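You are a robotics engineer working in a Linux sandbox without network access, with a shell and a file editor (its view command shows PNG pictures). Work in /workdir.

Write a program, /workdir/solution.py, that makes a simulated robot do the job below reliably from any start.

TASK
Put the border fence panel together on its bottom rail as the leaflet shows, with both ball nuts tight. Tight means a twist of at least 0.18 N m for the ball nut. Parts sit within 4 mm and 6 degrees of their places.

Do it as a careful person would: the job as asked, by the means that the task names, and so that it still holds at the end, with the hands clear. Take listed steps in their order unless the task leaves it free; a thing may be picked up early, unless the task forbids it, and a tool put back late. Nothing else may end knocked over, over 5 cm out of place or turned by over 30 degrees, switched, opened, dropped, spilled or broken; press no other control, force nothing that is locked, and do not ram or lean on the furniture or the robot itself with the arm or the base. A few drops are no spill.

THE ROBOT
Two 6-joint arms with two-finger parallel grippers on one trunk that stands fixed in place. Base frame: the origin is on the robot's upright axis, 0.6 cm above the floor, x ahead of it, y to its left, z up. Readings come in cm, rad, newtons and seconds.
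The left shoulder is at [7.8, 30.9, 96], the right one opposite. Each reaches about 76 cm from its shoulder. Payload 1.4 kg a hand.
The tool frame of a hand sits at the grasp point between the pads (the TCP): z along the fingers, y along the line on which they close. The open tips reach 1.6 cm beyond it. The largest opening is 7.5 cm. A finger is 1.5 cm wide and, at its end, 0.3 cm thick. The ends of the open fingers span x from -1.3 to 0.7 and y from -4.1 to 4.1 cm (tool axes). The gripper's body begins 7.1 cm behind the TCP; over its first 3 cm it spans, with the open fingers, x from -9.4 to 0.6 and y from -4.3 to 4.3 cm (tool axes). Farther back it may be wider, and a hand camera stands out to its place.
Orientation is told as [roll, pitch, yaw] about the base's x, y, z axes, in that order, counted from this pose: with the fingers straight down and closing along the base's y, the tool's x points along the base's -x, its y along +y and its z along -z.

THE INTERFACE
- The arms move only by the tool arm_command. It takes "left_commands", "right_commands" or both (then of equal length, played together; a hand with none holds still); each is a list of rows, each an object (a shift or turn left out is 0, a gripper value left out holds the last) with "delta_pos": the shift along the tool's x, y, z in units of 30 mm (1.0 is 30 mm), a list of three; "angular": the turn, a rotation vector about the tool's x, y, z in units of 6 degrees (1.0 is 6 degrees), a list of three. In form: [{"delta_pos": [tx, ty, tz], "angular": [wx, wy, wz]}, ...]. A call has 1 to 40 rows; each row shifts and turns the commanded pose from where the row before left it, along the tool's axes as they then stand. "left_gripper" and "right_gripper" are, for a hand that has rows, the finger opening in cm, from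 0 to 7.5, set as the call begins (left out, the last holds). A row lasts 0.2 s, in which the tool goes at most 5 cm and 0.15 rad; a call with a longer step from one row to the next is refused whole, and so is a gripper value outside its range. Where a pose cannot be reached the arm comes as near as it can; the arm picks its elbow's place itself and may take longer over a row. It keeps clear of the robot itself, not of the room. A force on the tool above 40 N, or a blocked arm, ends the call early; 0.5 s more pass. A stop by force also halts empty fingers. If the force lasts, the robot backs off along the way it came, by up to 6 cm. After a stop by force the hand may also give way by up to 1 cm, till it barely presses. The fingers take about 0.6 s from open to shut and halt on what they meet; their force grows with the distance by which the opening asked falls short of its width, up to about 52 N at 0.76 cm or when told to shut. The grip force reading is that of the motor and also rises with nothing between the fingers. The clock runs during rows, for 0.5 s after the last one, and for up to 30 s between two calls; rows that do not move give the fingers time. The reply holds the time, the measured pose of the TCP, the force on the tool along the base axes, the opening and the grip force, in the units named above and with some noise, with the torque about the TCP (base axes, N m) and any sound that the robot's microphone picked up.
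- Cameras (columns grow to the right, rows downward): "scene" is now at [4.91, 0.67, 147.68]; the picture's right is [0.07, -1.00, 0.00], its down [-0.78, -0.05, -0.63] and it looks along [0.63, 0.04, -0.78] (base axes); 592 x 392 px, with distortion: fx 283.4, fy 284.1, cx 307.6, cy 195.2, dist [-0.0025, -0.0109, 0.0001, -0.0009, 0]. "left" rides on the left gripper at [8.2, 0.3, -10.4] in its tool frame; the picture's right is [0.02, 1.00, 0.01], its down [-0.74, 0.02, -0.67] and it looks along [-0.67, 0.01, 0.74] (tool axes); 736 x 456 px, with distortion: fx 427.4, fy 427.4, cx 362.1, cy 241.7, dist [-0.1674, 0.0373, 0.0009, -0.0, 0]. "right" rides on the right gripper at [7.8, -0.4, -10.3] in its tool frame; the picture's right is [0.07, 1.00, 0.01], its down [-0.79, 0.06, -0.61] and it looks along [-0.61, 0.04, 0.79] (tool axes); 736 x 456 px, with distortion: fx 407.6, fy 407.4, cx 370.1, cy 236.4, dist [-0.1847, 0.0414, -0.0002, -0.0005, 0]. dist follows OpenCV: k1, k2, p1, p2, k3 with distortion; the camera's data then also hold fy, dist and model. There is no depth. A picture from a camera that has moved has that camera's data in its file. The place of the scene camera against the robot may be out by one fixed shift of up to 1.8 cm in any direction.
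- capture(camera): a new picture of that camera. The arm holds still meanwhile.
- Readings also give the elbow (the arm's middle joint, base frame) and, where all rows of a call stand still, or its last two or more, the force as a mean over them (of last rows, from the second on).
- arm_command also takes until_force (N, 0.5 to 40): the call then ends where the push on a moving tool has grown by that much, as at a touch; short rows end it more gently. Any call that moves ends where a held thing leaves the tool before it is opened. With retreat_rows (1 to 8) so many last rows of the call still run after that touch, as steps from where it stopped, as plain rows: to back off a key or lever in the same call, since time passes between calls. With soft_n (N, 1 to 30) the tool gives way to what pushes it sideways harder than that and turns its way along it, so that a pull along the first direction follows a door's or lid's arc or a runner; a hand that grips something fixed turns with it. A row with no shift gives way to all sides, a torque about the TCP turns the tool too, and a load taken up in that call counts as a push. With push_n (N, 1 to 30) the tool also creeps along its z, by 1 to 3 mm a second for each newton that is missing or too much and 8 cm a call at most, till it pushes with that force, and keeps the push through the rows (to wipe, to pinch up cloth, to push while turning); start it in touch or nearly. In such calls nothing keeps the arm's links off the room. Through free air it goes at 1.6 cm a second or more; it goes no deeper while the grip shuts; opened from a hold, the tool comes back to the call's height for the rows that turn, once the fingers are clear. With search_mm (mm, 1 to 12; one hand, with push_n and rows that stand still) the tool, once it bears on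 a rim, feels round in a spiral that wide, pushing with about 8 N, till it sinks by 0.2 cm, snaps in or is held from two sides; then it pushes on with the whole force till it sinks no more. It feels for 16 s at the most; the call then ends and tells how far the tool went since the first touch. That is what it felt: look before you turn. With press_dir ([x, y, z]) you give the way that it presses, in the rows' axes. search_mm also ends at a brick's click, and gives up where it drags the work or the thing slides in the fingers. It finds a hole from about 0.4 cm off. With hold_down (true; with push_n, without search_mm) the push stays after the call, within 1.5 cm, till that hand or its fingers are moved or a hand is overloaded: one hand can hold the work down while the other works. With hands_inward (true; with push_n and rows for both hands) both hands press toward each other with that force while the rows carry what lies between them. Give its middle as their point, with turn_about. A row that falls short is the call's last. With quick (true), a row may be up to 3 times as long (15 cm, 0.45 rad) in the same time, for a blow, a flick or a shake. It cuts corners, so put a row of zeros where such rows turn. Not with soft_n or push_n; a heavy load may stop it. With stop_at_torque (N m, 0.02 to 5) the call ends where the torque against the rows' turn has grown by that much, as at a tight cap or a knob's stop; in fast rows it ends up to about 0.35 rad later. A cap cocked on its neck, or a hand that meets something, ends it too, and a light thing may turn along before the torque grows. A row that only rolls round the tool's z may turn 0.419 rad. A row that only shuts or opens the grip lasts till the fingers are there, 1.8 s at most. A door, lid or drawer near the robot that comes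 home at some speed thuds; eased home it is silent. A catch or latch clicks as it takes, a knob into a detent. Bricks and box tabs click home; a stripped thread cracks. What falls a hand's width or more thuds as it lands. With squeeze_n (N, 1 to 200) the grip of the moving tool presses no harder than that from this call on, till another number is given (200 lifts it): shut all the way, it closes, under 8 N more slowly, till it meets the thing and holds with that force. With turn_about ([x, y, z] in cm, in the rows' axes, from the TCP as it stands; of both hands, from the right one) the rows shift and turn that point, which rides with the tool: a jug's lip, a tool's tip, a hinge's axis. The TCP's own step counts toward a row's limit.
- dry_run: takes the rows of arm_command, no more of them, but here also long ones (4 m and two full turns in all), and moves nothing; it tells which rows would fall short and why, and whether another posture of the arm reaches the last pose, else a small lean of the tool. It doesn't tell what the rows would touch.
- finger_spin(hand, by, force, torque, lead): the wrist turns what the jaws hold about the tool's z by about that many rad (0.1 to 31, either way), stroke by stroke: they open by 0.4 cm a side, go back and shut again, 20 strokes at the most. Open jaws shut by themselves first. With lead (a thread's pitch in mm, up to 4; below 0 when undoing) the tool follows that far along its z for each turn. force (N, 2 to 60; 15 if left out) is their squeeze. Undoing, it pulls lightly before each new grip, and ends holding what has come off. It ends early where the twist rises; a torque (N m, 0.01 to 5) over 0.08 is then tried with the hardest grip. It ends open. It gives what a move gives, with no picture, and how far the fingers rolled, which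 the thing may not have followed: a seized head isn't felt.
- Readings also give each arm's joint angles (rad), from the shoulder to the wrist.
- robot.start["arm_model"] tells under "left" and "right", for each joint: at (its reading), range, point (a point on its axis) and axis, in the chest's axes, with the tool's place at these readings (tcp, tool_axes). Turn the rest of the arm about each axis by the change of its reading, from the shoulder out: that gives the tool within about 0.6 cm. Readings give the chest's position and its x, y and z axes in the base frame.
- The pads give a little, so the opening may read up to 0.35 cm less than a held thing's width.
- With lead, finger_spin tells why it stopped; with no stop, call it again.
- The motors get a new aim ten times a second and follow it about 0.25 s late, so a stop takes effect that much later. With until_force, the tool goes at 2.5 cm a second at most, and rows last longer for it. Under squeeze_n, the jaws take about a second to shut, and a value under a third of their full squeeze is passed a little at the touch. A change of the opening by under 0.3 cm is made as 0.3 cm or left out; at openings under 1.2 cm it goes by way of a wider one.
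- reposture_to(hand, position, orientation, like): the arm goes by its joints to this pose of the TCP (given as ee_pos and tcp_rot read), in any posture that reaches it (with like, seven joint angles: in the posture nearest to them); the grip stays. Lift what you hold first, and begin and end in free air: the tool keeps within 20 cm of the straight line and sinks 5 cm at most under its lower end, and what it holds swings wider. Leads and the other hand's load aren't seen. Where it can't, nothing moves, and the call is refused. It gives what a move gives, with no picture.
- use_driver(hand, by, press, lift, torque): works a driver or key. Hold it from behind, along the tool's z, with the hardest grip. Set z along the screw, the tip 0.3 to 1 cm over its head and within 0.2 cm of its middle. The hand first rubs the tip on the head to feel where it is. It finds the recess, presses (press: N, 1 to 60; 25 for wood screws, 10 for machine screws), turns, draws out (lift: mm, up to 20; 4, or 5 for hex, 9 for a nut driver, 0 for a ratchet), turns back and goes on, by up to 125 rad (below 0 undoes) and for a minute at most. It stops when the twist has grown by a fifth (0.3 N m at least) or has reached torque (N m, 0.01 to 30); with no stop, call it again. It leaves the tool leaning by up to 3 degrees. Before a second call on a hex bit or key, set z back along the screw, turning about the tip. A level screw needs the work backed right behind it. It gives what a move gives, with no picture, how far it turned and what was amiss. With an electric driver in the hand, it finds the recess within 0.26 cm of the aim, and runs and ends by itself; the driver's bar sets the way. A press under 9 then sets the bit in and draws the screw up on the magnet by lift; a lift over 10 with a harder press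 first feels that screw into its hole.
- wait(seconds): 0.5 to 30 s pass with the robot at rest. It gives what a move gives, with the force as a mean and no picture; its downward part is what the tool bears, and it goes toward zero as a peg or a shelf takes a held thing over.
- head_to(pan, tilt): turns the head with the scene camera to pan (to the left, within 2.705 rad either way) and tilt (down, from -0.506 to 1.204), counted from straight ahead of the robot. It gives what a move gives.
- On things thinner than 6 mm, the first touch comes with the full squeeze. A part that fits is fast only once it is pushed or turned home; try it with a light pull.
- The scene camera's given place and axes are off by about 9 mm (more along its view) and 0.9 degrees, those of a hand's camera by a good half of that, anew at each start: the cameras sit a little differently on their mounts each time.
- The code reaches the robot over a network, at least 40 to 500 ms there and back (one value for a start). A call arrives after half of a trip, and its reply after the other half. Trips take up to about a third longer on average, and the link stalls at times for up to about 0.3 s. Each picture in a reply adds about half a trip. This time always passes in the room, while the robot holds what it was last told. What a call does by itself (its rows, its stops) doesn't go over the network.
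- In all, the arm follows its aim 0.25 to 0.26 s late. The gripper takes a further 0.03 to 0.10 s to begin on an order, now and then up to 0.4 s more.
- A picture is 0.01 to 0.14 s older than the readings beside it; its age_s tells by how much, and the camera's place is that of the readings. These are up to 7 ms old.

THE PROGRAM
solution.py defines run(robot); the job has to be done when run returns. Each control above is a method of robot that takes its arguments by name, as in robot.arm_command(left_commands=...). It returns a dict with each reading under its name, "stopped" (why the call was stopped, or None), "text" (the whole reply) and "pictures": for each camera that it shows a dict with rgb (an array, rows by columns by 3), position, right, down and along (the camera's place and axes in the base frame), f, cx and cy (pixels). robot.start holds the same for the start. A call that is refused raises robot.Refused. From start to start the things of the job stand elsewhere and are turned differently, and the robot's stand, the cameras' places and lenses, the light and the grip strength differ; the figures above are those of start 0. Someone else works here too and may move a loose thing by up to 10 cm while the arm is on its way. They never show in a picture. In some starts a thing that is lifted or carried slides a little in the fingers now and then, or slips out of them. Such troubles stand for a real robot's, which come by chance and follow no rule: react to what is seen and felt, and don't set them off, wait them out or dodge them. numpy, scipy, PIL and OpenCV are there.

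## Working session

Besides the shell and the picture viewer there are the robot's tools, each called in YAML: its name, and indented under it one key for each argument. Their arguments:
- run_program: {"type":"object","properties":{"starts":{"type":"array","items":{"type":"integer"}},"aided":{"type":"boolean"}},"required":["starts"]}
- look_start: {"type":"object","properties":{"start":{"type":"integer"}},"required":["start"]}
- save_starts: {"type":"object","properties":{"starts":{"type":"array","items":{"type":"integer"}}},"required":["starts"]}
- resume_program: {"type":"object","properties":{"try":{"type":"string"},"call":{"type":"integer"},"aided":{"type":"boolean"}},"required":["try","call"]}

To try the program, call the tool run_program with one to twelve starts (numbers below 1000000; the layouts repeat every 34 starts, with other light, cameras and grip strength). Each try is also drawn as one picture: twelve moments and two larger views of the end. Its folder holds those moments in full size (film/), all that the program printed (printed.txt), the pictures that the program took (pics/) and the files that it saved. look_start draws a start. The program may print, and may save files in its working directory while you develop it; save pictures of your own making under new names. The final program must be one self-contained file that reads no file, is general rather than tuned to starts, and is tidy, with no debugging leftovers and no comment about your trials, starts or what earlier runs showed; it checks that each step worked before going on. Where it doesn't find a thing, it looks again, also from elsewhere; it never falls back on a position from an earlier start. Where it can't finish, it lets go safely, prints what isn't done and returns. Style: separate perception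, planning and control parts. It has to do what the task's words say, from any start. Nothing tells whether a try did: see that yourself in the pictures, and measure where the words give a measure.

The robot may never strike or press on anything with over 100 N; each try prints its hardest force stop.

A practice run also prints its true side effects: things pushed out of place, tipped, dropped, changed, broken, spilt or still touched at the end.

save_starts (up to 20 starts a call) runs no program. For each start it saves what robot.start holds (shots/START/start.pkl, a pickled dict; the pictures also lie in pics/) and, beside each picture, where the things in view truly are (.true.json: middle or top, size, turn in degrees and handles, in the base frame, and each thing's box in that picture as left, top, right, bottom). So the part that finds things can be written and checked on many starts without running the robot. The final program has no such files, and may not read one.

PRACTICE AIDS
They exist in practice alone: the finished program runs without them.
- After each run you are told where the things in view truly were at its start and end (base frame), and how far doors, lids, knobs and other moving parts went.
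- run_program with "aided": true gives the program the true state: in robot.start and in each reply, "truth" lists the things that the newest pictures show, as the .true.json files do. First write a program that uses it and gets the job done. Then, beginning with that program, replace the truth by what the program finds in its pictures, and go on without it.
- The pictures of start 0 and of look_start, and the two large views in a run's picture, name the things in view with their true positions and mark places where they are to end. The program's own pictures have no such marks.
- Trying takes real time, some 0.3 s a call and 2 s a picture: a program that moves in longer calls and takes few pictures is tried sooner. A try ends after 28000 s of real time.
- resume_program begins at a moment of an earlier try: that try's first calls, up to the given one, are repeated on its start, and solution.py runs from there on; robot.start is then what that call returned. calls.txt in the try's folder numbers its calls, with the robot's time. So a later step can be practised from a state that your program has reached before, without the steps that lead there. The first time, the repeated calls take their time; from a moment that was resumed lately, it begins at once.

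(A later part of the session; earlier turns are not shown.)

```bash
cd /workdir; wc -l dev/src/*.py; ls runs | tail -12
```

```text
   452 dev/src/10_model.py
   270 dev/src/20_outline.py
   422 dev/src/30_belief.py
   345 dev/src/40_finder.py
   145 dev/src/50_plan.py
   256 dev/src/52_moves.py
    38 dev/src/53_order.py
   144 dev/src/55_views.py
   203 dev/src/60_driver.py
    79 dev/src/65_eyes.py
   232 dev/src/70_skills.py
   100 dev/src/80_job.py
  2686 total
023_start8
024_start10
024_start12
024_start16
024_start8
025_start8
026_start12
027_start12
028_start12
029_start10
029_start12
030_start12
```

```bash
cd /workdir/dev; cat src/10_model.py
```

```text
"""Puts the border fence panel together on its bottom rail.

Model:       geometry helpers, the arms' kinematics and the shapes of the kit.
Perception:  outlines are fitted to pictures; one Kalman filter holds every
             part's pose together with the arms' and cameras' errors.
Planning:    grasps, view points and collision-free paths.
Control:     arm motion, the skills (pick, align, insert, screw) and the job.

Lengths are in cm and angles in rad. Poses are 4 x 4 matrices; a twist is
[shift, turn] in the axes of the frame that it moves.
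"""
import contextlib
import functools
import itertools
from dataclasses import dataclass

import cv2
import numpy as np
from scipy.spatial.distance import cdist
from scipy.spatial.transform import Rotation

# =============================================================================
# Model: geometry
# =============================================================================

X, Y, Z = 0, 1, 2
UP = np.array([0.0, 0.0, 1.0])
DEG = np.pi / 180
QUARTER = np.pi / 2


def pose(axes=None, place=(0, 0, 0)):
    result = np.eye(4)
    if axes is not None:
        result[:3, :3] = axes
    result[:3, 3] = place
    return result


def shift(x=0.0, y=0.0, z=0.0):
    """A translation; the lengths may be arrays."""
    place = np.stack(np.broadcast_arrays(x, y, z), axis=-1)
    result = np.tile(np.eye(4), place.shape[:-1] + (1, 1))
    result[..., :3, 3] = place
    return result


def turn(axis, angle):
    """Rotation about a coordinate axis; the angle may be an array."""
    i, j = (axis + 1) % 3, (axis + 2) % 3
    result = np.zeros(np.shape(angle) + (4, 4))
    result[..., axis, axis] = result[..., 3, 3] = 1
    result[..., i, i] = result[..., j, j] = np.cos(angle)
    result[..., j, i] = np.sin(angle)
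    result[..., i, j] = -result[..., j, i]
    return result


def inverse(frame):
    return np.linalg.inv(frame)


def apply(frame, points):
    return np.asarray(points, float) @ frame[:3, :3].T + frame[:3, 3]


def norm(vectors):
    return np.linalg.norm(vectors, axis=-1)


def unit(vectors):
    return vectors / (norm(vectors)[..., None] + 1e-12)


def from_twist(twist):
    return pose(cv2.Rodrigues(np.asarray(twist[3:6], float))[0], twist[:3])


def to_twist(frame):
    return np.r_[frame[:3, 3], Rotation.from_matrix(frame[:3, :3]).as_rotvec()]


def adjoint(frame):
    """Carries a twist from the axes of a frame to those of its parent."""
    result = np.zeros((6, 6))
    result[:3, :3] = result[3:, 3:] = frame[:3, :3]
    result[:3, 3:] = np.cross(frame[:3, 3], frame[:3, :3].T).T
    return result


def between(first, last, share):
    return first @ from_twist(share * to_twist(inverse(first) @ last))


def heading(frame):
    return np.arctan2(frame[1, 0], frame[0, 0])


def lean(frame):
    return np.arccos(np.clip(frame[2, 2], -1, 1))


def wrap(angle, period=2 * np.pi):
    return (angle + period / 2) % period - period / 2


# =============================================================================
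# Model: arm kinematics, from the arm's foot at shoulder height
# =============================================================================

SIDES = {"left": 1, "right": -1}
JOINT_AXES = (Z, Y, Y, Y, Z, X)
LINK_STEPS = np.array([(0, 0, 0), (2, 0, 0), (0, 0, 26.4), (24.5, 0, 6), (7.4, 0, 0), (0, 0, 0)])
FLANGE = pose([[0, 0, 1], [0, 1, 0], [-1, 0, 0]], (16.63, 0, -4.4))
JOINT_LOW = np.array([-2.2, -1.536, -1.536, -1.536, -1.45, -2.059])
JOINT_HIGH = np.array([2.2, 2.059, 1.483, 1.536, 1.45, 2.059])
FINGERS_DOWN = np.diag([-1.0, 1.0, -1.0, 1.0])
LINK_MASSES = np.array([0, 1.5, 1.0, 0.45, 0.4, 0.7])
LINK_CENTRES = np.array([(0, 0, 0), (0, 0, 13), (12, 0, 5), (5, 0, 2), (2, 0, 0), (8, 0, -1)], float)


def tool_axes(yaw, tilt):
    """Fingers down, then leaning by tilt toward the compass direction yaw."""
    return turn(Z, yaw) @ turn(Y, -np.asarray(tilt)) @ FINGERS_DOWN


def link_frames(joints):
    """The six links and the tool, for one or many sets of joint angles."""
    frames = []
    for k, axis in enumerate(JOINT_AXES):
        step = turn(axis, joints[..., k])
        step[..., :3, 3] = LINK_STEPS[k]
        frames.append(frames[-1] @ step if frames else step)
    return np.stack(frames + [frames[-1] @ FLANGE], axis=-3)


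def forward(joints):
    return link_frames(joints)[..., 6, :, :]


def solve_joints(tool):
    """Elbow-up joint angles for one or many tool poses; NaN if out of reach."""
    upper, fore = LINK_STEPS[2, 2], norm(LINK_STEPS[3])
    wrist = tool @ inverse(FLANGE)
    yaw = np.arctan2(wrist[..., 1, 3], wrist[..., 0, 3])
    wrist = turn(Z, -yaw) @ wrist
    side = np.arcsin(np.clip(wrist[..., 1, 0], -1, 1))
    pitch = np.arctan2(-wrist[..., 2, 0], wrist[..., 0, 0])
    out = wrist[..., 0, 3] - LINK_STEPS[1, 0] - LINK_STEPS[4, 0] * np.cos(pitch)
    rise = wrist[..., 2, 3] + LINK_STEPS[4, 0] * np.sin(pitch)
    span = np.hypot(out, rise)
    with np.errstate(invalid="ignore"):
        at_shoulder = np.arccos((upper ** 2 + span ** 2 - fore ** 2) / (2 * upper * span))
        at_elbow = np.arccos((upper ** 2 + fore ** 2 - span ** 2) / (2 * upper * fore))
    shoulder = QUARTER - np.arctan2(rise, out) - at_shoulder
    elbow = QUARTER + np.arctan2(LINK_STEPS[3, 2], LINK_STEPS[3, 0]) - at_elbow
    rest = turn(Z, -side) @ turn(Y, -pitch) @ wrist
    roll = np.arctan2(rest[..., 2, 1], rest[..., 1, 1])
    return np.stack([yaw, shoulder, elbow, pitch - shoulder - elbow, side, roll], axis=-1)


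def joint_room(joints):
    """Distance to the nearest joint limit or to the stretched elbow."""
    room = np.minimum(joints - JOINT_LOW, JOINT_HIGH - joints).min(axis=-1)
    return np.nan_to_num(np.minimum(room, (joints[..., 2] + 1.2) / 3), nan=-1.0)


def joint_twists(frames, seen_from):
    """Columns: the twist of a frame for a unit turn of each joint."""
    local = inverse(seen_from) @ frames[:6]
    axes = local[range(6), :3, JOINT_AXES]
    return np.vstack([np.cross(local[:, :3, 3], axes).T, axes.T])


def gravity_torques(joints):
    frames = link_frames(joints)[..., :6, :, :]
    origins = frames[..., :3, 3]
    centres = np.einsum("...kij,kj->...ki", frames[..., :3, :3], LINK_CENTRES) + origins
    torques = []
    for k, axis in enumerate(JOINT_AXES):
        lever = np.einsum("k,...ki->...i", LINK_MASSES[k:], centres[..., k:, :] - origins[..., k:k + 1, :])
        along = frames[..., k, :3, axis]
        torques.append(0.0981 * (along[..., 1] * lever[..., 0] - along[..., 0] * lever[..., 1]))
    return np.stack(torques, axis=-1)


# =============================================================================
# Model: shapes
# =============================================================================

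SLAB_NORMALS = unit(np.array([v for v in itertools.product((1, 0, -1), repeat=3) if v > (0, 0, 0)], float))


def ring(z, half_x, half_y=None, sides=4, x=0.0, y=0.0, bevel=0.0):
    """A level, anticlockwise outline: a rectangle, a bevelled square or a circle."""
    if bevel:
        cut = 1 - bevel
        corners = np.array([(1, -cut), (1, cut), (cut, 1), (-cut, 1), (-1, cut), (-1, -cut), (-cut, -1), (cut, -1)])
    elif sides == 4:
        corners = np.array([(1, -1), (1, 1), (-1, 1), (-1, -1)])
    else:
        angles = np.arange(sides) * 2 * np.pi / sides
        corners = np.c_[np.cos(angles), np.sin(angles)]
    return np.c_[corners * (half_x, half_y or half_x) + (x, y), np.full(len(corners), z)]


class Shape:
    """A union of roughly convex solids, with the edges that a camera can see. If it is motley,
    its solids differ in colour and show against each other."""

    def __init__(self, is_motley=False):
        self.is_motley, self.solids = is_motley, []
        self.ends = np.zeros((0, 2, 3))
        self.normals = np.zeros((0, 2, 3))
        self.owner = np.zeros(0, int)
        self.is_rim = np.zeros(0, bool)

    def _add_edges(self, starts, stops, first, second, is_rim=False):
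        count = starts.size // 3
        self.ends = np.r_[self.ends, np.stack([starts, stops], -2).reshape(-1, 2, 3)]
        self.normals = np.r_[self.normals, np.stack([first, second], -2).reshape(-1, 2, 3)]
        self.owner = np.r_[self.owner, np.full(count, len(self.solids) - 1)]
        self.is_rim = np.r_[self.is_rim, np.full(count, is_rim)]

    def skin(self, rings, foot=True, head=True, outline=True):
        """Adds the solid through the rings; foot and head tell if its end edges show."""
        rings = np.array(rings)
        self.solids.append(rings.reshape(-1, 3))
        if outline:
            following = np.roll(rings, -1, axis=1)
            walls = unit(np.cross(following[1:] - rings[:-1], rings[1:] - following[:-1]))
            cap = np.tile(UP, (1, rings.shape[1], 1))
            faces = np.r_[-cap, walls, cap]
            levels = slice(0 if foot else 1, None if head else -1)
            self._add_edges(rings[levels], following[levels], faces[:-1][levels], faces[1:][levels])
            self._add_edges(rings[:-1], rings[1:], walls, np.roll(walls, 1, axis=1))
        return self

    def solid(self, levels, foot=True, head=True, outline=True, **section):
        return self.skin([ring(*level, **section) for level in levels], foot, head, outline)

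    def hole(self, z, half, facing=1, **section):
        """Adds the rim of a hole in the solid added last."""
        rim = ring(z, half, **section)
        following = np.roll(rim, -1, axis=0)
        outward = unit(rim + following - 2 * rim.mean(axis=0))
        self._add_edges(rim, following, np.tile(facing * UP, (len(rim), 1)), outward, True)
        return self

    def _spread_inside(self, count):
        """Points well inside the solids that lie far from each other."""
        random, pool = np.random.default_rng(0), []
        for solid in self.solids:
            ends = solid[random.integers(len(solid), size=(2, 200))]
            points, middle = ends[0] + random.uniform(size=(200, 1)) * (ends[1] - ends[0]), solid.mean(axis=0)
            pool.append(middle + (points - middle) * np.maximum(0.6, 1 - 3 / np.ptp(solid, axis=0)))
        pool = np.concatenate(pool)
        chosen = [pool[norm(pool - self.centre).argmin()]]
        while len(chosen) < count:
            chosen.append(pool[cdist(pool, chosen).min(axis=1).argmax()])
        return np.array(chosen)

    def finish(self):
        reach = [points @ SLAB_NORMALS.T for points in self.solids]
        self.slabs = np.array([(r.min(axis=0), r.max(axis=0)) for r in reach])
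        self.boxes = np.array([(points.min(axis=0), points.max(axis=0)) for points in self.solids])
        low, high = self.boxes[:, 0].min(axis=0), self.boxes[:, 1].max(axis=0)
        self.centre, self.extent = (low + high) / 2, high - low
        self.core = self._spread_inside(14)
        return self


RAIL_FEET, HOLE_FLOOR, RAIL_TOP = 0.8, 1.2, 3.6
PICKET_PLACES, POST_PLACES = (-8.4, -2.8, 2.8, 8.4), (-14.0, 14.0)
SHOE_HEIGHT = 1.7
PLAIN_LENGTH, TWISTED_LENGTH = 19.5, 21.5
POST_SHOULDER, POST_LENGTH = 16.0, 18.0
TOP_RAIL_THICKNESS = 0.8
BALL_HEIGHT, BALL_RADIUS = 2.67, 1.6
SOCKET_DEPTH = 1.6
BOARD_THICKNESS = 0.9
RACK_FLOOR, RACK_TOP, RACK_DEPTH = 1.2, 3.9, 9.5
RACK_POSTS, RACK_PICKETS = (-4.0, 4.0), (-8.7, -2.9, 2.9, 8.7)


def bottom_rail_shape():
    shape = Shape().solid([(RAIL_FEET, 16, 1.6), (RAIL_TOP, 16, 1.6)], foot=False)
    for x in PICKET_PLACES:
        shape.hole(RAIL_TOP, 0.65, x=x)
    for x in POST_PLACES:
        shape.hole(RAIL_TOP, 1.05, x=x)
    for x in POST_PLACES:
        shape.solid([(0, 2, 6.5), (RAIL_FEET, 2, 6.5)], x=x)
    return shape.finish()


def top_rail_shape():
    shape = Shape().solid([(0, 15.5, 1.25), (TOP_RAIL_THICKNESS, 15.5, 1.25)])
    for z, facing in ((TOP_RAIL_THICKNESS, 1), (0, -1)):
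        for x in PICKET_PLACES:
            shape.hole(z, 0.72, facing, x=x)
        for x in POST_PLACES:
            shape.hole(z, 0.5, facing, x=x, sides=16)
    return shape.finish()


def shoe_shape():
    shape = Shape().solid([(0, 1.4), (0.9, 1.4), (SHOE_HEIGHT, 0.9)], bevel=0.13)
    return shape.hole(SHOE_HEIGHT, 0.65).hole(0, 0.65, -1).finish()


def picket_shape(length, twist=None):
    """A square bar; between the two heights of a twist it makes one whole turn."""
    foot, head = [(0, 0.42), (0.18, 0.6)], [(length - 0.18, 0.6), (length, 0.42)]
    if twist is None:
        return Shape().solid(foot + head, bevel=0.1).finish()
    low, high = twist
    shape = Shape().solid(foot + [(low, 0.6)], head=False, bevel=0.1).solid([(high, 0.6)] + head, foot=False, bevel=0.1)
    rings = [apply(turn(Z, 2 * np.pi * share), ring(low + share * (high - low), 0.6, bevel=0.1))
             for share in np.linspace(0, 1, 33)]
    shape.skin(rings, foot=False, head=False)
    shape.normals[(np.ptp(shape.ends[..., 2], axis=1) == 0) & (shape.owner == 2)] = 0
    return shape.finish()


def post_shape():
    shape = Shape().solid([(0, 1.0), (POST_SHOULDER, 1.0)], bevel=0.13)
    stud = [(POST_SHOULDER, 0.38), (POST_LENGTH - 0.1, 0.38), (POST_LENGTH, 0.3)]
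    return shape.solid(stud, foot=False, sides=16).finish()


def nut_shape():
    angles = np.linspace(-0.9, 1.5, 16)
    ball = zip(BALL_HEIGHT + BALL_RADIUS * np.sin(angles), BALL_RADIUS * np.cos(angles))
    shape = Shape().solid([(0, 1.1), (1.35, 1.1)], sides=28).hole(0, 0.4, -1, sides=12)
    return shape.solid(ball, sides=28).finish()


def finial_shape():
    collar = [(2.45, 0.42), (2.8, 0.8), (3.05, 0.45)]
    bud = [(3.1, 0.45), (3.5, 0.94), (3.8, 1.07), (4.2, 1.1), (4.6, 0.95), (5.2, 0.7), (6.0, 0.22)]
    return Shape().solid([(0, 1.0), (2.0, 1.0)]).solid(collar, sides=16).solid(bud, sides=24).finish()


def board_shape(reach=(13.2, 13.8, 13.2, 13.8), is_rack=False):
    """A board that reaches so far toward +x, +y, -x and -y. The rack has two blocks in which the
    bars stand, the pickets' toward +y. Its depth varies, so of its board only the sides are fitted."""
    right, back, left, front = reach
    levels = [(z, (right + left) / 2, (back + front) / 2) for z in (0, BOARD_THICKNESS)]
    shape = Shape(is_motley=True).solid(levels, x=(right - left) / 2, y=(back - front) / 2)
    if is_rack:
        shape.normals[np.ptp(shape.ends[..., 0], axis=1) > 0] = 0
        for y, halves in ((0, (7.0, 1.9)), (RACK_DEPTH, (11.6, 1.5))):
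            shape.solid([(BOARD_THICKNESS, *halves), (RACK_TOP, *halves)], foot=False, y=y)
    return shape.finish()


def loaded_rack_shape():
    """The rack as it is first looked for: with the outlines of the bars that stand in it."""
    shape = board_shape((13.15, 13.0, 13.15, 12.0), is_rack=True)
    for x in RACK_POSTS:
        shape.solid([(RACK_TOP, 1.0), (RACK_FLOOR + POST_SHOULDER, 1.0)], foot=False, x=x, bevel=0.13)
    for x in RACK_PICKETS:
        shape.solid([(RACK_TOP, 0.6), (RACK_FLOOR + PLAIN_LENGTH, 0.6)], foot=False, head=False, x=x, y=RACK_DEPTH)
    return shape


def leaflet_shape():
    """A card that leans back, toward +y, in three strips."""
    shape, edges = Shape(), [ring(24.6 * share, 20.0, 0.05, y=13.5 * share) for share in (0, 0.25, 0.6, 1)]
    for k in range(3):
        shape.skin(edges[k:k + 2], foot=k == 0, head=k == 2)
    return shape.finish()


@dataclass(frozen=True, eq=False)
class Kind:
    """A sort of thing: how it looks, its turning symmetry, how many the kit has, its width in
    the grip, its mass in kg, and the leans in which it can lie besides standing upright."""
    name: str
    shape: Shape
    material: str
    period: float
    count: int = 1
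    width: float = 0.0
    mass: float = 0.0
    leans: tuple = ()

    @functools.lru_cache(maxsize=64)
    def resting(self, leaning, size):
        """The pose in which it rests with this lean, with its middle over the origin."""
        turned = turn(Y, leaning)
        lowest = min(apply(turned, solid)[:, 2].min() for solid in self.shape.solids)
        return shift(*-size * np.r_[apply(turned, self.shape.centre)[:2], lowest]) @ turned


BOTTOM_RAIL = Kind("bottom rail", bottom_rail_shape(), "steel", np.pi)
SHOE = Kind("picket shoe", shoe_shape(), "iron", QUARTER, 4, 2.8, 0.05, (QUARTER, np.pi))
PLAIN = Kind("plain picket", picket_shape(PLAIN_LENGTH), "steel", QUARTER, 2, 1.2, 0.22, (QUARTER,))
TWISTED = Kind("twisted picket", picket_shape(TWISTED_LENGTH, (6.1, 15.45)), "steel", QUARTER, 2, 1.2, 0.24, (QUARTER,))
POST = Kind("end post", post_shape(), "steel", QUARTER, 2, 2.0, 0.15, (QUARTER,))
TOP_RAIL = Kind("punched top rail", top_rail_shape(), "steel", np.pi, 1, 2.5, 0.4)
NUT = Kind("ball nut", nut_shape(), "iron", 15 * DEG, 2, 2 * BALL_RADIUS, 0.12, (79 * DEG, 45 * DEG))
FINIAL = Kind("bud finial", finial_shape(), "brass", QUARTER, 4, 2.0, 0.07, (88.5 * DEG,))
RACK = Kind("bar rack", loaded_rack_shape(), "wood", 2 * np.pi)
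BOARD = Kind("board", board_shape(), "wood", 2 * np.pi)
LEAFLET = Kind("leaflet", leaflet_shape(), "paper", 2 * np.pi)
BARS = (POST, PLAIN, TWISTED)
FIXTURES = (BOTTOM_RAIL, LEAFLET, RACK, BOARD)
LOOSE_KINDS = (*BARS, TOP_RAIL, SHOE, NUT, FINIAL)

# Sections of a finger: z, back x, front x, inner and outer y from the opening.
FINGER_SECTIONS = np.array([
    (-7.0, -9.4, 0.8, 0.1, 2.0), (-4.3, -9.4, 0.8, 0.1, 2.0), (-3.2, -5.85, 0.70, 0.40, 1.49),
    (-2.0, -3.95, 0.67, 0.20, 1.0), (-0.9, -2.65, 0.65, 0.06, 0.65), (0.3, -1.55, 0.63, 0.0, 0.495),
    (1.48, -0.5, 0.6, 0.0, 0.29), (1.63, -0.35, 0.5, 0.04, 0.27)])
FULL_OPENING, PALM = 7.5, -5.7


def hand_shape(opening):
    """The fingers, whose ends have an outline, and the body behind them."""
    shape = Shape()
    for side in (1, -1):
        rings = [ring(z, (front - back) / 2, (outer - inner) / 2, x=(front + back) / 2,
                      y=side * (opening + inner + outer) / 2) for z, back, front, inner, outer in FINGER_SECTIONS]
        shape.skin(rings[4:], foot=False).skin(rings[2:5], foot=False, head=False).skin(rings[:3], outline=False)
    return shape.solid([(-9, 5.1, 4.4), (PALM, 5.1, 4.4)], outline=False, x=-4.3).finish()


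def hand_spheres(opening, camera):
    """Rows of x, y, z and radius that cover the gripper and its camera, in tool axes."""
    spheres = []
    for z in (1.4, 0.7, 0.0, -0.9, -1.9, -3.0, -4.8):
        back, front, inner, outer = (np.interp(z, FINGER_SECTIONS[:, 0], c) for c in FINGER_SECTIONS[:, 1:].T)
        radius = outer / 2
        for x in np.linspace(back + radius, front - radius, max(2, round((front - back) / (0.6 + radius)))):
            spheres += [(x, side * (opening / 2 + radius), z, radius) for side in (1, -1)]
    spheres += [(x, y, -7.1, 1.6) for x in np.linspace(-8, -0.8, 4) for y in (-3.0, 0, 3.0)]
    spheres += [(-8.0, 0, -9.4, 1.8)] + [(-4.4, 0, z, 3.2) for z in (-11, -14.5, -18)]
    housing = camera[:3, 3] - 1.6 * camera[:3, 2]
    spheres += [(*point, 0.8) for point in np.linspace((-1, 0, -12.5), housing, 8)[:-1]]
    return np.array(spheres + [(*housing, 1.9)])


# The plate on which the arms stand, and the mast of the head.
ROBOT_BODY = Shape().solid([(70, 17, 42), (90, 17, 42)], x=-3).solid([(90, 9.5, 12), (140, 9.5, 12)], x=-2.5).finish()

# Link number, then x, y, z and radius in that link's axes.
LINK_SPHERES = np.array(
    [(1, 0, 0, z, 4.2) for z in (7, 14, 21, 27)] + [(2, x, 0, 6, 3.8) for x in (2, 8, 13.5, 19, 24.5)]
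    + [(3, 3.0, 0, 4.5, 4.0), (3, 7.4, 0, 5.2, 3.6), (3, 7.4, 0, 7.5, 3.6)])
```

```bash
cd /workdir/dev; cat src/30_belief.py
```

```text
# =============================================================================
# Perception: one Kalman filter over the arms, the cameras and the parts
# =============================================================================

JITTER = 0.0015
USUAL_BENCH_HEIGHT = 74.0
SUSPECT, SEEN, SURE = 0, 1, 2
NEW_SIDE = np.cos(14 * DEG)


def fit_floor(seen, shape):
    """The covariance that is left in even the best fit, largest along the line of sight."""
    sight = np.r_[shape.centre - inverse(seen)[:3, 3], np.zeros(4)]
    spin = 0.0015 + 0.005 * norm(sight) / shape.extent[0] ** 2
    floor = np.diag(np.square([0.012] * 3 + [0.0015, 0.0015, spin, 0.002])) + 0.005 ** 2 * np.outer(sight, sight)
    return floor * (30 if shape.is_motley else 1)


class Frame:
    """An uncertain pose, in the world or riding on another frame."""

    def __init__(self, world, local, spread, parent=None):
        self.world, self.local, self.parent = world, local, parent
        self.slot = world.allot(self, spread)

    @property
    def pose(self):
        return self.local if self.parent is None else self.parent.pose @ self.local

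    def sensitivity(self):
        """This frame's twist for a unit error of each unknown of the filter."""
        if self.parent is None:
            rows = np.zeros((6, len(self.world.covariance)))
        else:
            rows = adjoint(inverse(self.local)) @ self.parent.sensitivity()
        rows[:, self.slot] += np.eye(6)
        return rows

    def correct(self, change):
        self.local = self.local @ from_twist(change)

    def loosen(self, spread, about=None):
        """Admits an unseen move, given as spreads in the axes of the world pose 'about'."""
        carry = np.eye(6) if about is None else adjoint(inverse(self.pose) @ about)
        self.world.covariance[self.slot, self.slot] += (carry * np.square(spread)) @ carry.T

    def reset(self, place, spread, about=None):
        self.local = place if self.parent is None else inverse(self.parent.pose) @ place
        self.world.covariance[self.slot, :] = self.world.covariance[:, self.slot] = 0
        self.loosen(spread, about)

    def ride_on(self, parent):
        place, rows = self.pose, self.sensitivity()
        self.parent, self.local = parent, place
        if parent is not None:
            self.local = inverse(parent.pose) @ place
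            rows -= adjoint(inverse(self.local)) @ parent.sensitivity()
        change = np.eye(len(self.world.covariance))
        change[self.slot] = rows
        self.world.covariance = change @ self.world.covariance @ change.T


class Part(Frame):
    """A thing on the bench. It has a seat once it is fitted.

    A loose part is only a suspect till a hand has seen it, and is sure once seen from a second side.
    """

    def __init__(self, world, kind, place, parent):
        super().__init__(world, inverse(parent.pose) @ place, np.zeros(6), parent)
        self.kind, self.shape, self.seat, self.setbacks = kind, kind.shape, None, 0
        self.certainty, self.first_bearing = SURE if kind in FIXTURES else SUSPECT, None
        world.parts.append(self)

    def note_sighting(self, camera):
        bearing = unit(camera.pose[:3, 3] - self.centre)
        if self.certainty == SUSPECT:
            self.certainty, self.first_bearing = SEEN, bearing
        elif self.certainty == SEEN and self.world.missing(self.kind) and bearing @ self.first_bearing < NEW_SIDE:
            self.certainty = SURE

    @property
    def size(self):
        return self.world.size_of(self.kind)

    @property
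    def centre(self):
        return self.point(*self.shape.centre)

    @property
    def is_held(self):
        return isinstance(self.parent, Arm)

    @property
    def is_loose(self):
        return self.kind in LOOSE_KINDS and not (self.seat or self.is_held)

    def upset(self, far):
        """Admits that it may have slid in the fingers, or been pushed along the bench, by about so far."""
        if self.is_held:
            self.loosen(far * np.array([0.6, 0.03, 0.6, 0.03, 0.2, 0.03]), self.parent.pose)
        else:
            turning = min(2 * far / self.shape.extent[0], 0.3 if self.kind in FIXTURES else 0.5)
            self.loosen([far, far, 0.01, 0.001, 0.001, turning], shift(*self.centre))

    def point(self, x=0.0, y=0.0, z=0.0):
        return apply(self.pose, self.size * np.array([x, y, z]))


class Arm:
    """Where an arm truly is, given its readings and its estimated errors.

    Each joint is off by a constant, by sag under gravity, by flex under the
    motor's effort, by backlash, and by a little jitter that is new at each move.
    """

    def __init__(self, world, name, reply, shot):
        self.world, self.name = world, name
        self.nominal_foot = shift(6, 30 * SIDES[name], 96)
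        self.foot = Frame(world, self.nominal_foot, np.zeros(6))
        self.foot.loosen([1.2, 0.8, 0.6, 0.012, 0.015, 0.005], shift(40, 15 * SIDES[name], 78))
        self.errors = np.array([[0] * 6, [0, 0, 0, 0.008, 0.008, 0], [-0.06] * 6, [-0.002] * 6, [0] * 6], float)
        self.slot = world.allot(self, np.ravel([
            [0.01, 0.01, 0.012, 0.045, 0.03, 0.035], [0, 0.001, 0.002, 0.014, 0.014, 0.014],
            [0.06] * 6, [0.002] * 6, [JITTER] * 6]))
        self.command, self.lens = None, Picture(shot)
        self.read(reply)
        mount = inverse(self.nominal_foot @ forward(self.joints)) @ self.lens.told_pose
        self.camera = Frame(world, mount, [0.45, 0.45, 0.55, 0.005, 0.005, 0.005], self)

    def read(self, reply):
        axes = Rotation.from_euler("xyz", reply[f"{self.name}_tcp_rot"]).as_matrix()
        tool = inverse(self.nominal_foot) @ pose(axes, reply[f"{self.name}_ee_pos"]) @ FINGERS_DOWN
        side, raw = SIDES[self.name], reply[f"{self.name}_joint angles"]
        joints = np.array([-side * raw[0], raw[1], raw[3] - QUARTER, raw[4], side * (raw[5] - QUARTER), -side * raw[6]])
        links, weights = link_frames(joints), np.repeat([0.05, 0.5], 3)
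        twists = joint_twists(links, links[6]) * weights[:, None]
        miss = to_twist(inverse(links[6]) @ tool) * weights
        joints += np.linalg.solve(twists.T @ twists + np.eye(6), twists.T @ miss).clip(-0.002, 0.002)
        if self.command is None:
            self.command = joints
        else:
            self._renew_jitter(np.abs(joints - self.joints))
        self.joints = joints
        self.opening = reply[f"{self.name}_finger_gap"]
        self.force = np.array(reply.get(f"{self.name}_mean force", reply[f"{self.name}_ft_force"]))
        self.moment = np.array(reply[f"{self.name}_moment"])

    def _renew_jitter(self, travel):
        kept = np.exp(-np.maximum(travel - 0.001, 0) / 0.08)
        slot = np.arange(self.slot.stop - 6, self.slot.stop)
        covariance = self.world.covariance
        covariance[slot, :] *= kept[:, None]
        covariance[:, slot] *= kept
        covariance[slot, slot] += (1 - kept ** 2) * JITTER ** 2
        self.errors[4] *= kept

    @staticmethod
    def _error_terms(joints, effort):
        sag, ones = gravity_torques(joints), np.ones_like(joints)
        return np.stack([ones, sag, effort * ones, np.tanh(effort / 0.004 - sag / 0.05), ones], axis=-2)

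    def deviation(self, joints, effort=0.0):
        return (self._error_terms(joints, effort) * self.errors).sum(axis=-2)

    def links(self, joints, effort=0.0):
        return self.foot.pose @ link_frames(joints + self.deviation(joints, effort))

    @property
    def effort(self):
        return np.clip(self.command - self.joints, -0.08, 0.08)

    @property
    def pose(self):
        return self.links(self.joints, self.effort)[6]

    @property
    def load(self):
        return next((part for part in self.world.parts if part.parent is self), None)

    def solve(self, tool):
        """The joint readings at which the tool truly has this pose."""
        true = solve_joints(inverse(self.foot.pose) @ tool)
        return true - self.deviation(true)

    def sensitivity(self):
        links = self.links(self.joints, self.effort)
        rows = adjoint(inverse(links[6]) @ self.foot.pose) @ self.foot.sensitivity()
        twists = joint_twists(links, links[6])
        rows[:, self.slot] = np.hstack([twists * term for term in self._error_terms(self.joints, self.effort)])
        return rows

    def correct(self, change):
        self.errors += change.reshape(self.errors.shape)

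    def spheres(self, joints, opening, cargo=None):
        """Centres and radii of spheres that cover the arm, and a cargo given in tool axes."""
        hand = hand_spheres(opening, self.camera.local)
        if cargo is not None:
            hand = np.r_[hand, cargo]
        links = self.links(joints)
        frames = links[..., LINK_SPHERES[:, 0].astype(int), :3, :]
        on_links = np.einsum("...kij,kj->...ki", frames[..., :3], LINK_SPHERES[:, 1:4]) + frames[..., 3]
        on_hand = hand[:, :3] @ np.swapaxes(links[..., 6, :3, :3], -1, -2) + links[..., 6, None, :3, 3]
        return np.concatenate([on_links, on_hand], axis=-2), np.r_[LINK_SPHERES[:, 4], hand[:, 3]]


class KitSize:
    """The factor by which all parts differ from their nominal size."""

    def __init__(self, world):
        self.value = 1.0
        self.slot = world.allot(self, [0.04])

    def correct(self, change):
        self.value *= np.exp(change[0])


class World:
    """All that is known about where things are, with one joint covariance."""

    def __init__(self):
        self.covariance = np.zeros((0, 0))
        self.members, self.parts, self.clutter = [], [], []
        self.arms, self.head, self.rail, self.front, self.clue = {}, None, None, None, None
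        self.kit = KitSize(self)
        self.table = Frame(self, shift(z=USUAL_BENCH_HEIGHT), [0, 0, 1.5, 0.002, 0.002, 0])

    @property
    def size(self):
        return self.kit.value

    @property
    def bench(self):
        return self.table.pose[2, 3]

    def size_of(self, kind):
        return 1.0 if kind is LEAFLET else self.size

    def allot(self, member, spread):
        start = len(self.covariance)
        self.covariance = np.pad(self.covariance, (0, len(spread)))
        self.covariance[start:, start:] = np.diag(np.square(spread))
        self.members.append(member)
        return slice(start, start + len(spread))

    def forget(self, part):
        self.parts.remove(part)
        self.members.remove(part)
        self.covariance = np.delete(np.delete(self.covariance, part.slot, 0), part.slot, 1)
        for member in self.members:
            if member.slot.start > part.slot.start:
                member.slot = slice(member.slot.start - 6, member.slot.stop - 6)

    def other(self, arm):
        return next(each for each in self.arms.values() if each is not arm)

    def of_kind(self, *kinds):
        return [part for part in self.parts if part.kind in kinds]

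    def missing(self, *kinds):
        return max(0, sum(kind.count for kind in kinds) - sum(part.certainty == SURE for part in self.of_kind(*kinds)))

    @property
    def unsure(self):
        return [part for part in self.parts if part.certainty < SURE]

    @property
    def suspects(self):
        return [part for part in self.parts if part.certainty == SUSPECT]

    def inside_boards(self, points):
        """How far the points lie inside the edge of a board; negative off the boards."""
        depth = np.full(np.shape(points)[:-1], -99.0)
        for board in self.of_kind(RACK, BOARD):
            local, (low, high) = apply(inverse(board.pose), points)[..., :2], board.shape.boxes[0, :, :2] * self.size
            depth = np.maximum(depth, np.minimum(high - local, local - low).min(axis=-1))
        return depth

    def off_chocks(self, points):
        """How far the points lie from that half of the board on which the top rail's chocks stand."""
        board = self.of_kind(BOARD)[0]
        along, back, _ = np.moveaxis((points - board.centre) @ board.pose[:3, :3], -1, 0)
        side = np.sign((self.rail.centre - board.centre) @ board.pose[:3, 0])
        return np.maximum(np.abs(along * side - 7) - 3, np.abs(back) - 10)

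    def inside_bench(self, points):
        """How far the points lie inside that part of the bench on which the kit is laid out."""
        along, back, _ = np.moveaxis(apply(inverse(self.front), points), -1, 0)
        return np.minimum(68 - np.abs(along), np.minimum(back, 66 - back))

    def support(self, points):
        """Height of the bench, or of a board on it, under the points."""
        return self.bench + BOARD_THICKNESS * self.size * (self.inside_boards(points) > 0)

    def on_rail(self, x, z):
        return self.rail.pose @ shift(x * self.size, 0, z * self.size)

    def absorb(self, rows, information, pull):
        """Kalman update by evidence, in information form, on rows @ error."""
        cross = self.covariance @ rows.T
        gain = cross @ np.linalg.inv(np.eye(len(rows)) + information @ rows @ cross)
        self.covariance -= gain @ information @ cross.T
        self.covariance = (self.covariance + self.covariance.T) / 2
        change = gain @ pull
        for member in self.members:
            member.correct(change[member.slot])

    def constrain(self, rows, misses, spreads):
        weights = np.diag(1 / np.square(spreads))
        self.absorb(np.atleast_2d(rows), weights, weights @ misses)

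    @staticmethod
    def relative_rows(frame, reference):
        """The twist of a frame against a reference frame, for each unknown of the filter."""
        return frame.sensitivity() - adjoint(inverse(frame.pose) @ reference.pose) @ reference.sensitivity()

    def doubt(self, frame, reference, point):
        """Covariance, in world axes, of a point riding on a frame, against a reference frame."""
        rows = (adjoint(shift(*-point) @ frame.pose) @ self.relative_rows(frame, reference))[:3]
        return rows @ self.covariance @ rows.T

    def seize(self, arm, part):
        """The fingers have shut on a part. It now rides on the tool, midway between them and,
        unless their gap shows that they hold it over its corners, square to them."""
        part.ride_on(arm)
        part.seat = None
        part.loosen([0.05, 0.3, 0.05, 0.04, 0.015, 0.04], arm.pose)
        along, _, height = apply(inverse(part.local), (0, 0, 0.8))
        middle = (along * (part.kind is TOP_RAIL), 0, BALL_HEIGHT * self.size if part.kind is NUT else height)
        is_round = part.kind is NUT or (part.kind is FINIAL and height > 3)
        flat_axes = [] if is_round else [Z]
        if not is_round and (arm.opening < part.kind.width * self.size + 0.02 or part.kind is TOP_RAIL):
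            flat_axes.append(np.abs(part.local[1, :2]).argmin())
            if part.kind is not TOP_RAIL:
                part.correct([0, 0, 0, 0, 0, wrap(np.arctan2(part.local[1, 1], part.local[1, 0]), QUARTER)])
        else:
            part.loosen([0, 0, 0, 0, 0, 0.12])
        middle, axes = apply(part.local, middle), part.local[:3, flat_axes].T
        rows = adjoint(shift(*-middle) @ part.local) @ self.relative_rows(part, arm)
        self.constrain(np.r_[rows[[Y]], np.cross(axes, (0, 1, 0)) @ rows[3:]],
                       -np.r_[middle[Y], axes[:, Y]], [0.03] + [0.015] * len(axes))

    def lose(self, part):
        """The part is no longer where it was; it is to be looked for near there."""
        self.clue = part.centre
        self.forget(part)

    def screen(self, eye, owner, ignore=()):
        """What may block the view from the pose 'eye' of a camera on the arm 'owner'."""
        to_eye = inverse(eye)
        solids = [(to_eye @ part.pose, part.shape.slabs[int(part.kind is RACK):] * part.size, 0.06)
                  for part in self.parts if part not in ignore and part.kind is not BOARD]
        solids.append((to_eye, ROBOT_BODY.slabs[:1], 0.0))
        spheres = [np.zeros((0, 4))]
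        for arm in self.arms.values():
            hand = inverse(arm.camera.local) if arm is owner else to_eye @ arm.pose
            if arm not in ignore:
                solids.append((hand, hand_shape(arm.opening).slabs, 0.1 if arm is owner else 0.3))
            if arm is not owner:
                centres, radii = arm.spheres(arm.joints, arm.opening)
                spheres.append(np.c_[apply(to_eye, centres), radii + 0.3][radii > 0.78])
        return Screen(solids, np.vstack(spheres))

    def in_view(self, lens, eye, owner, points, ignore=()):
        seen = apply(inverse(eye), points)
        return lens.shows(seen) & ~self.screen(eye, owner, ignore).hides(seen)

    def share_in_view(self, lens, eye, owner, part, ignore=()):
        """How much of a part a camera sees. A bar cannot be told without its top."""
        shape = part.shape
        points = apply(part.pose, np.r_[shape.core, [UP * (shape.extent[2] + 0.5)]] * part.size)
        shown = self.in_view(lens, eye, owner, points, [part, *ignore])
        return shown[:-1].mean() * (shown[-1] or part.kind not in BARS)

    def match(self, picture, camera, thing):
        """Fits a part, or an arm's fingers, to a picture. Changes nothing."""
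        is_part = isinstance(thing, Part)
        rows = np.r_[self.relative_rows(thing, camera), np.zeros((1, len(self.covariance)))]
        rows[6, self.kit.slot] = is_part
        shape, size = (thing.shape, thing.size) if is_part else (hand_shape(thing.opening), 1.0)
        seen = inverse(camera.pose) @ thing.pose
        floor = fit_floor(seen, shape)
        screen = self.screen(camera.pose, camera.parent, [thing] + self.suspects * (camera is not self.head))
        fit = OutlineFitter(picture, shape, seen, size, rows @ self.covariance @ rows.T + floor, screen).fit()
        if fit:
            fit.rows, fit.floor = rows, floor
        return fit

    def accept(self, fit):
        soften = np.linalg.inv(np.eye(7) + fit.information @ fit.floor)
        self.absorb(fit.rows, soften @ fit.information, soften @ fit.pull)

    def measure(self, picture, camera, thing, merit=0.55, upset=0.0):
        """Updates the filter by a sighting of enough merit, trying also if the thing was upset by so far.

        Gives the fit, or None if the thing is out of view.
        """
        fit = self.match(picture, camera, thing)
        if fit and upset and fit.merit < 0.85:
            before = self.covariance.copy()
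            thing.upset(upset)
            moved = self.match(picture, camera, thing)
            if moved and moved.shown > 0.6 * fit.shown and moved.merit > max(0.62, fit.merit + 0.12):
                fit = moved
            else:
                self.covariance = before
        if fit and fit.merit >= merit:
            self.accept(fit)
        return fit

    def tie(self, part, camera, fit):
        """Notes no more of a sighting than the part's heading, and that it lies on that line of sight."""
        eye, axes = camera.pose[:3, 3], part.pose[:3, :3]
        sight = apply(part.pose @ from_twist(fit.change), part.shape.centre * part.size) - eye
        spot = eye + sight * (part.centre - eye)[2] / sight[2]
        place = shift(*spot) @ turn(Z, axes[2] @ fit.change[3:6]) @ shift(*-part.centre) @ part.pose
        part.local = inverse(part.parent.pose) @ place
        across = np.linalg.svd((sight @ axes)[None])[2][1:]
        self.constrain(across @ self.relative_rows(part, camera)[:3], [0, 0], [0.4, 0.4])
```

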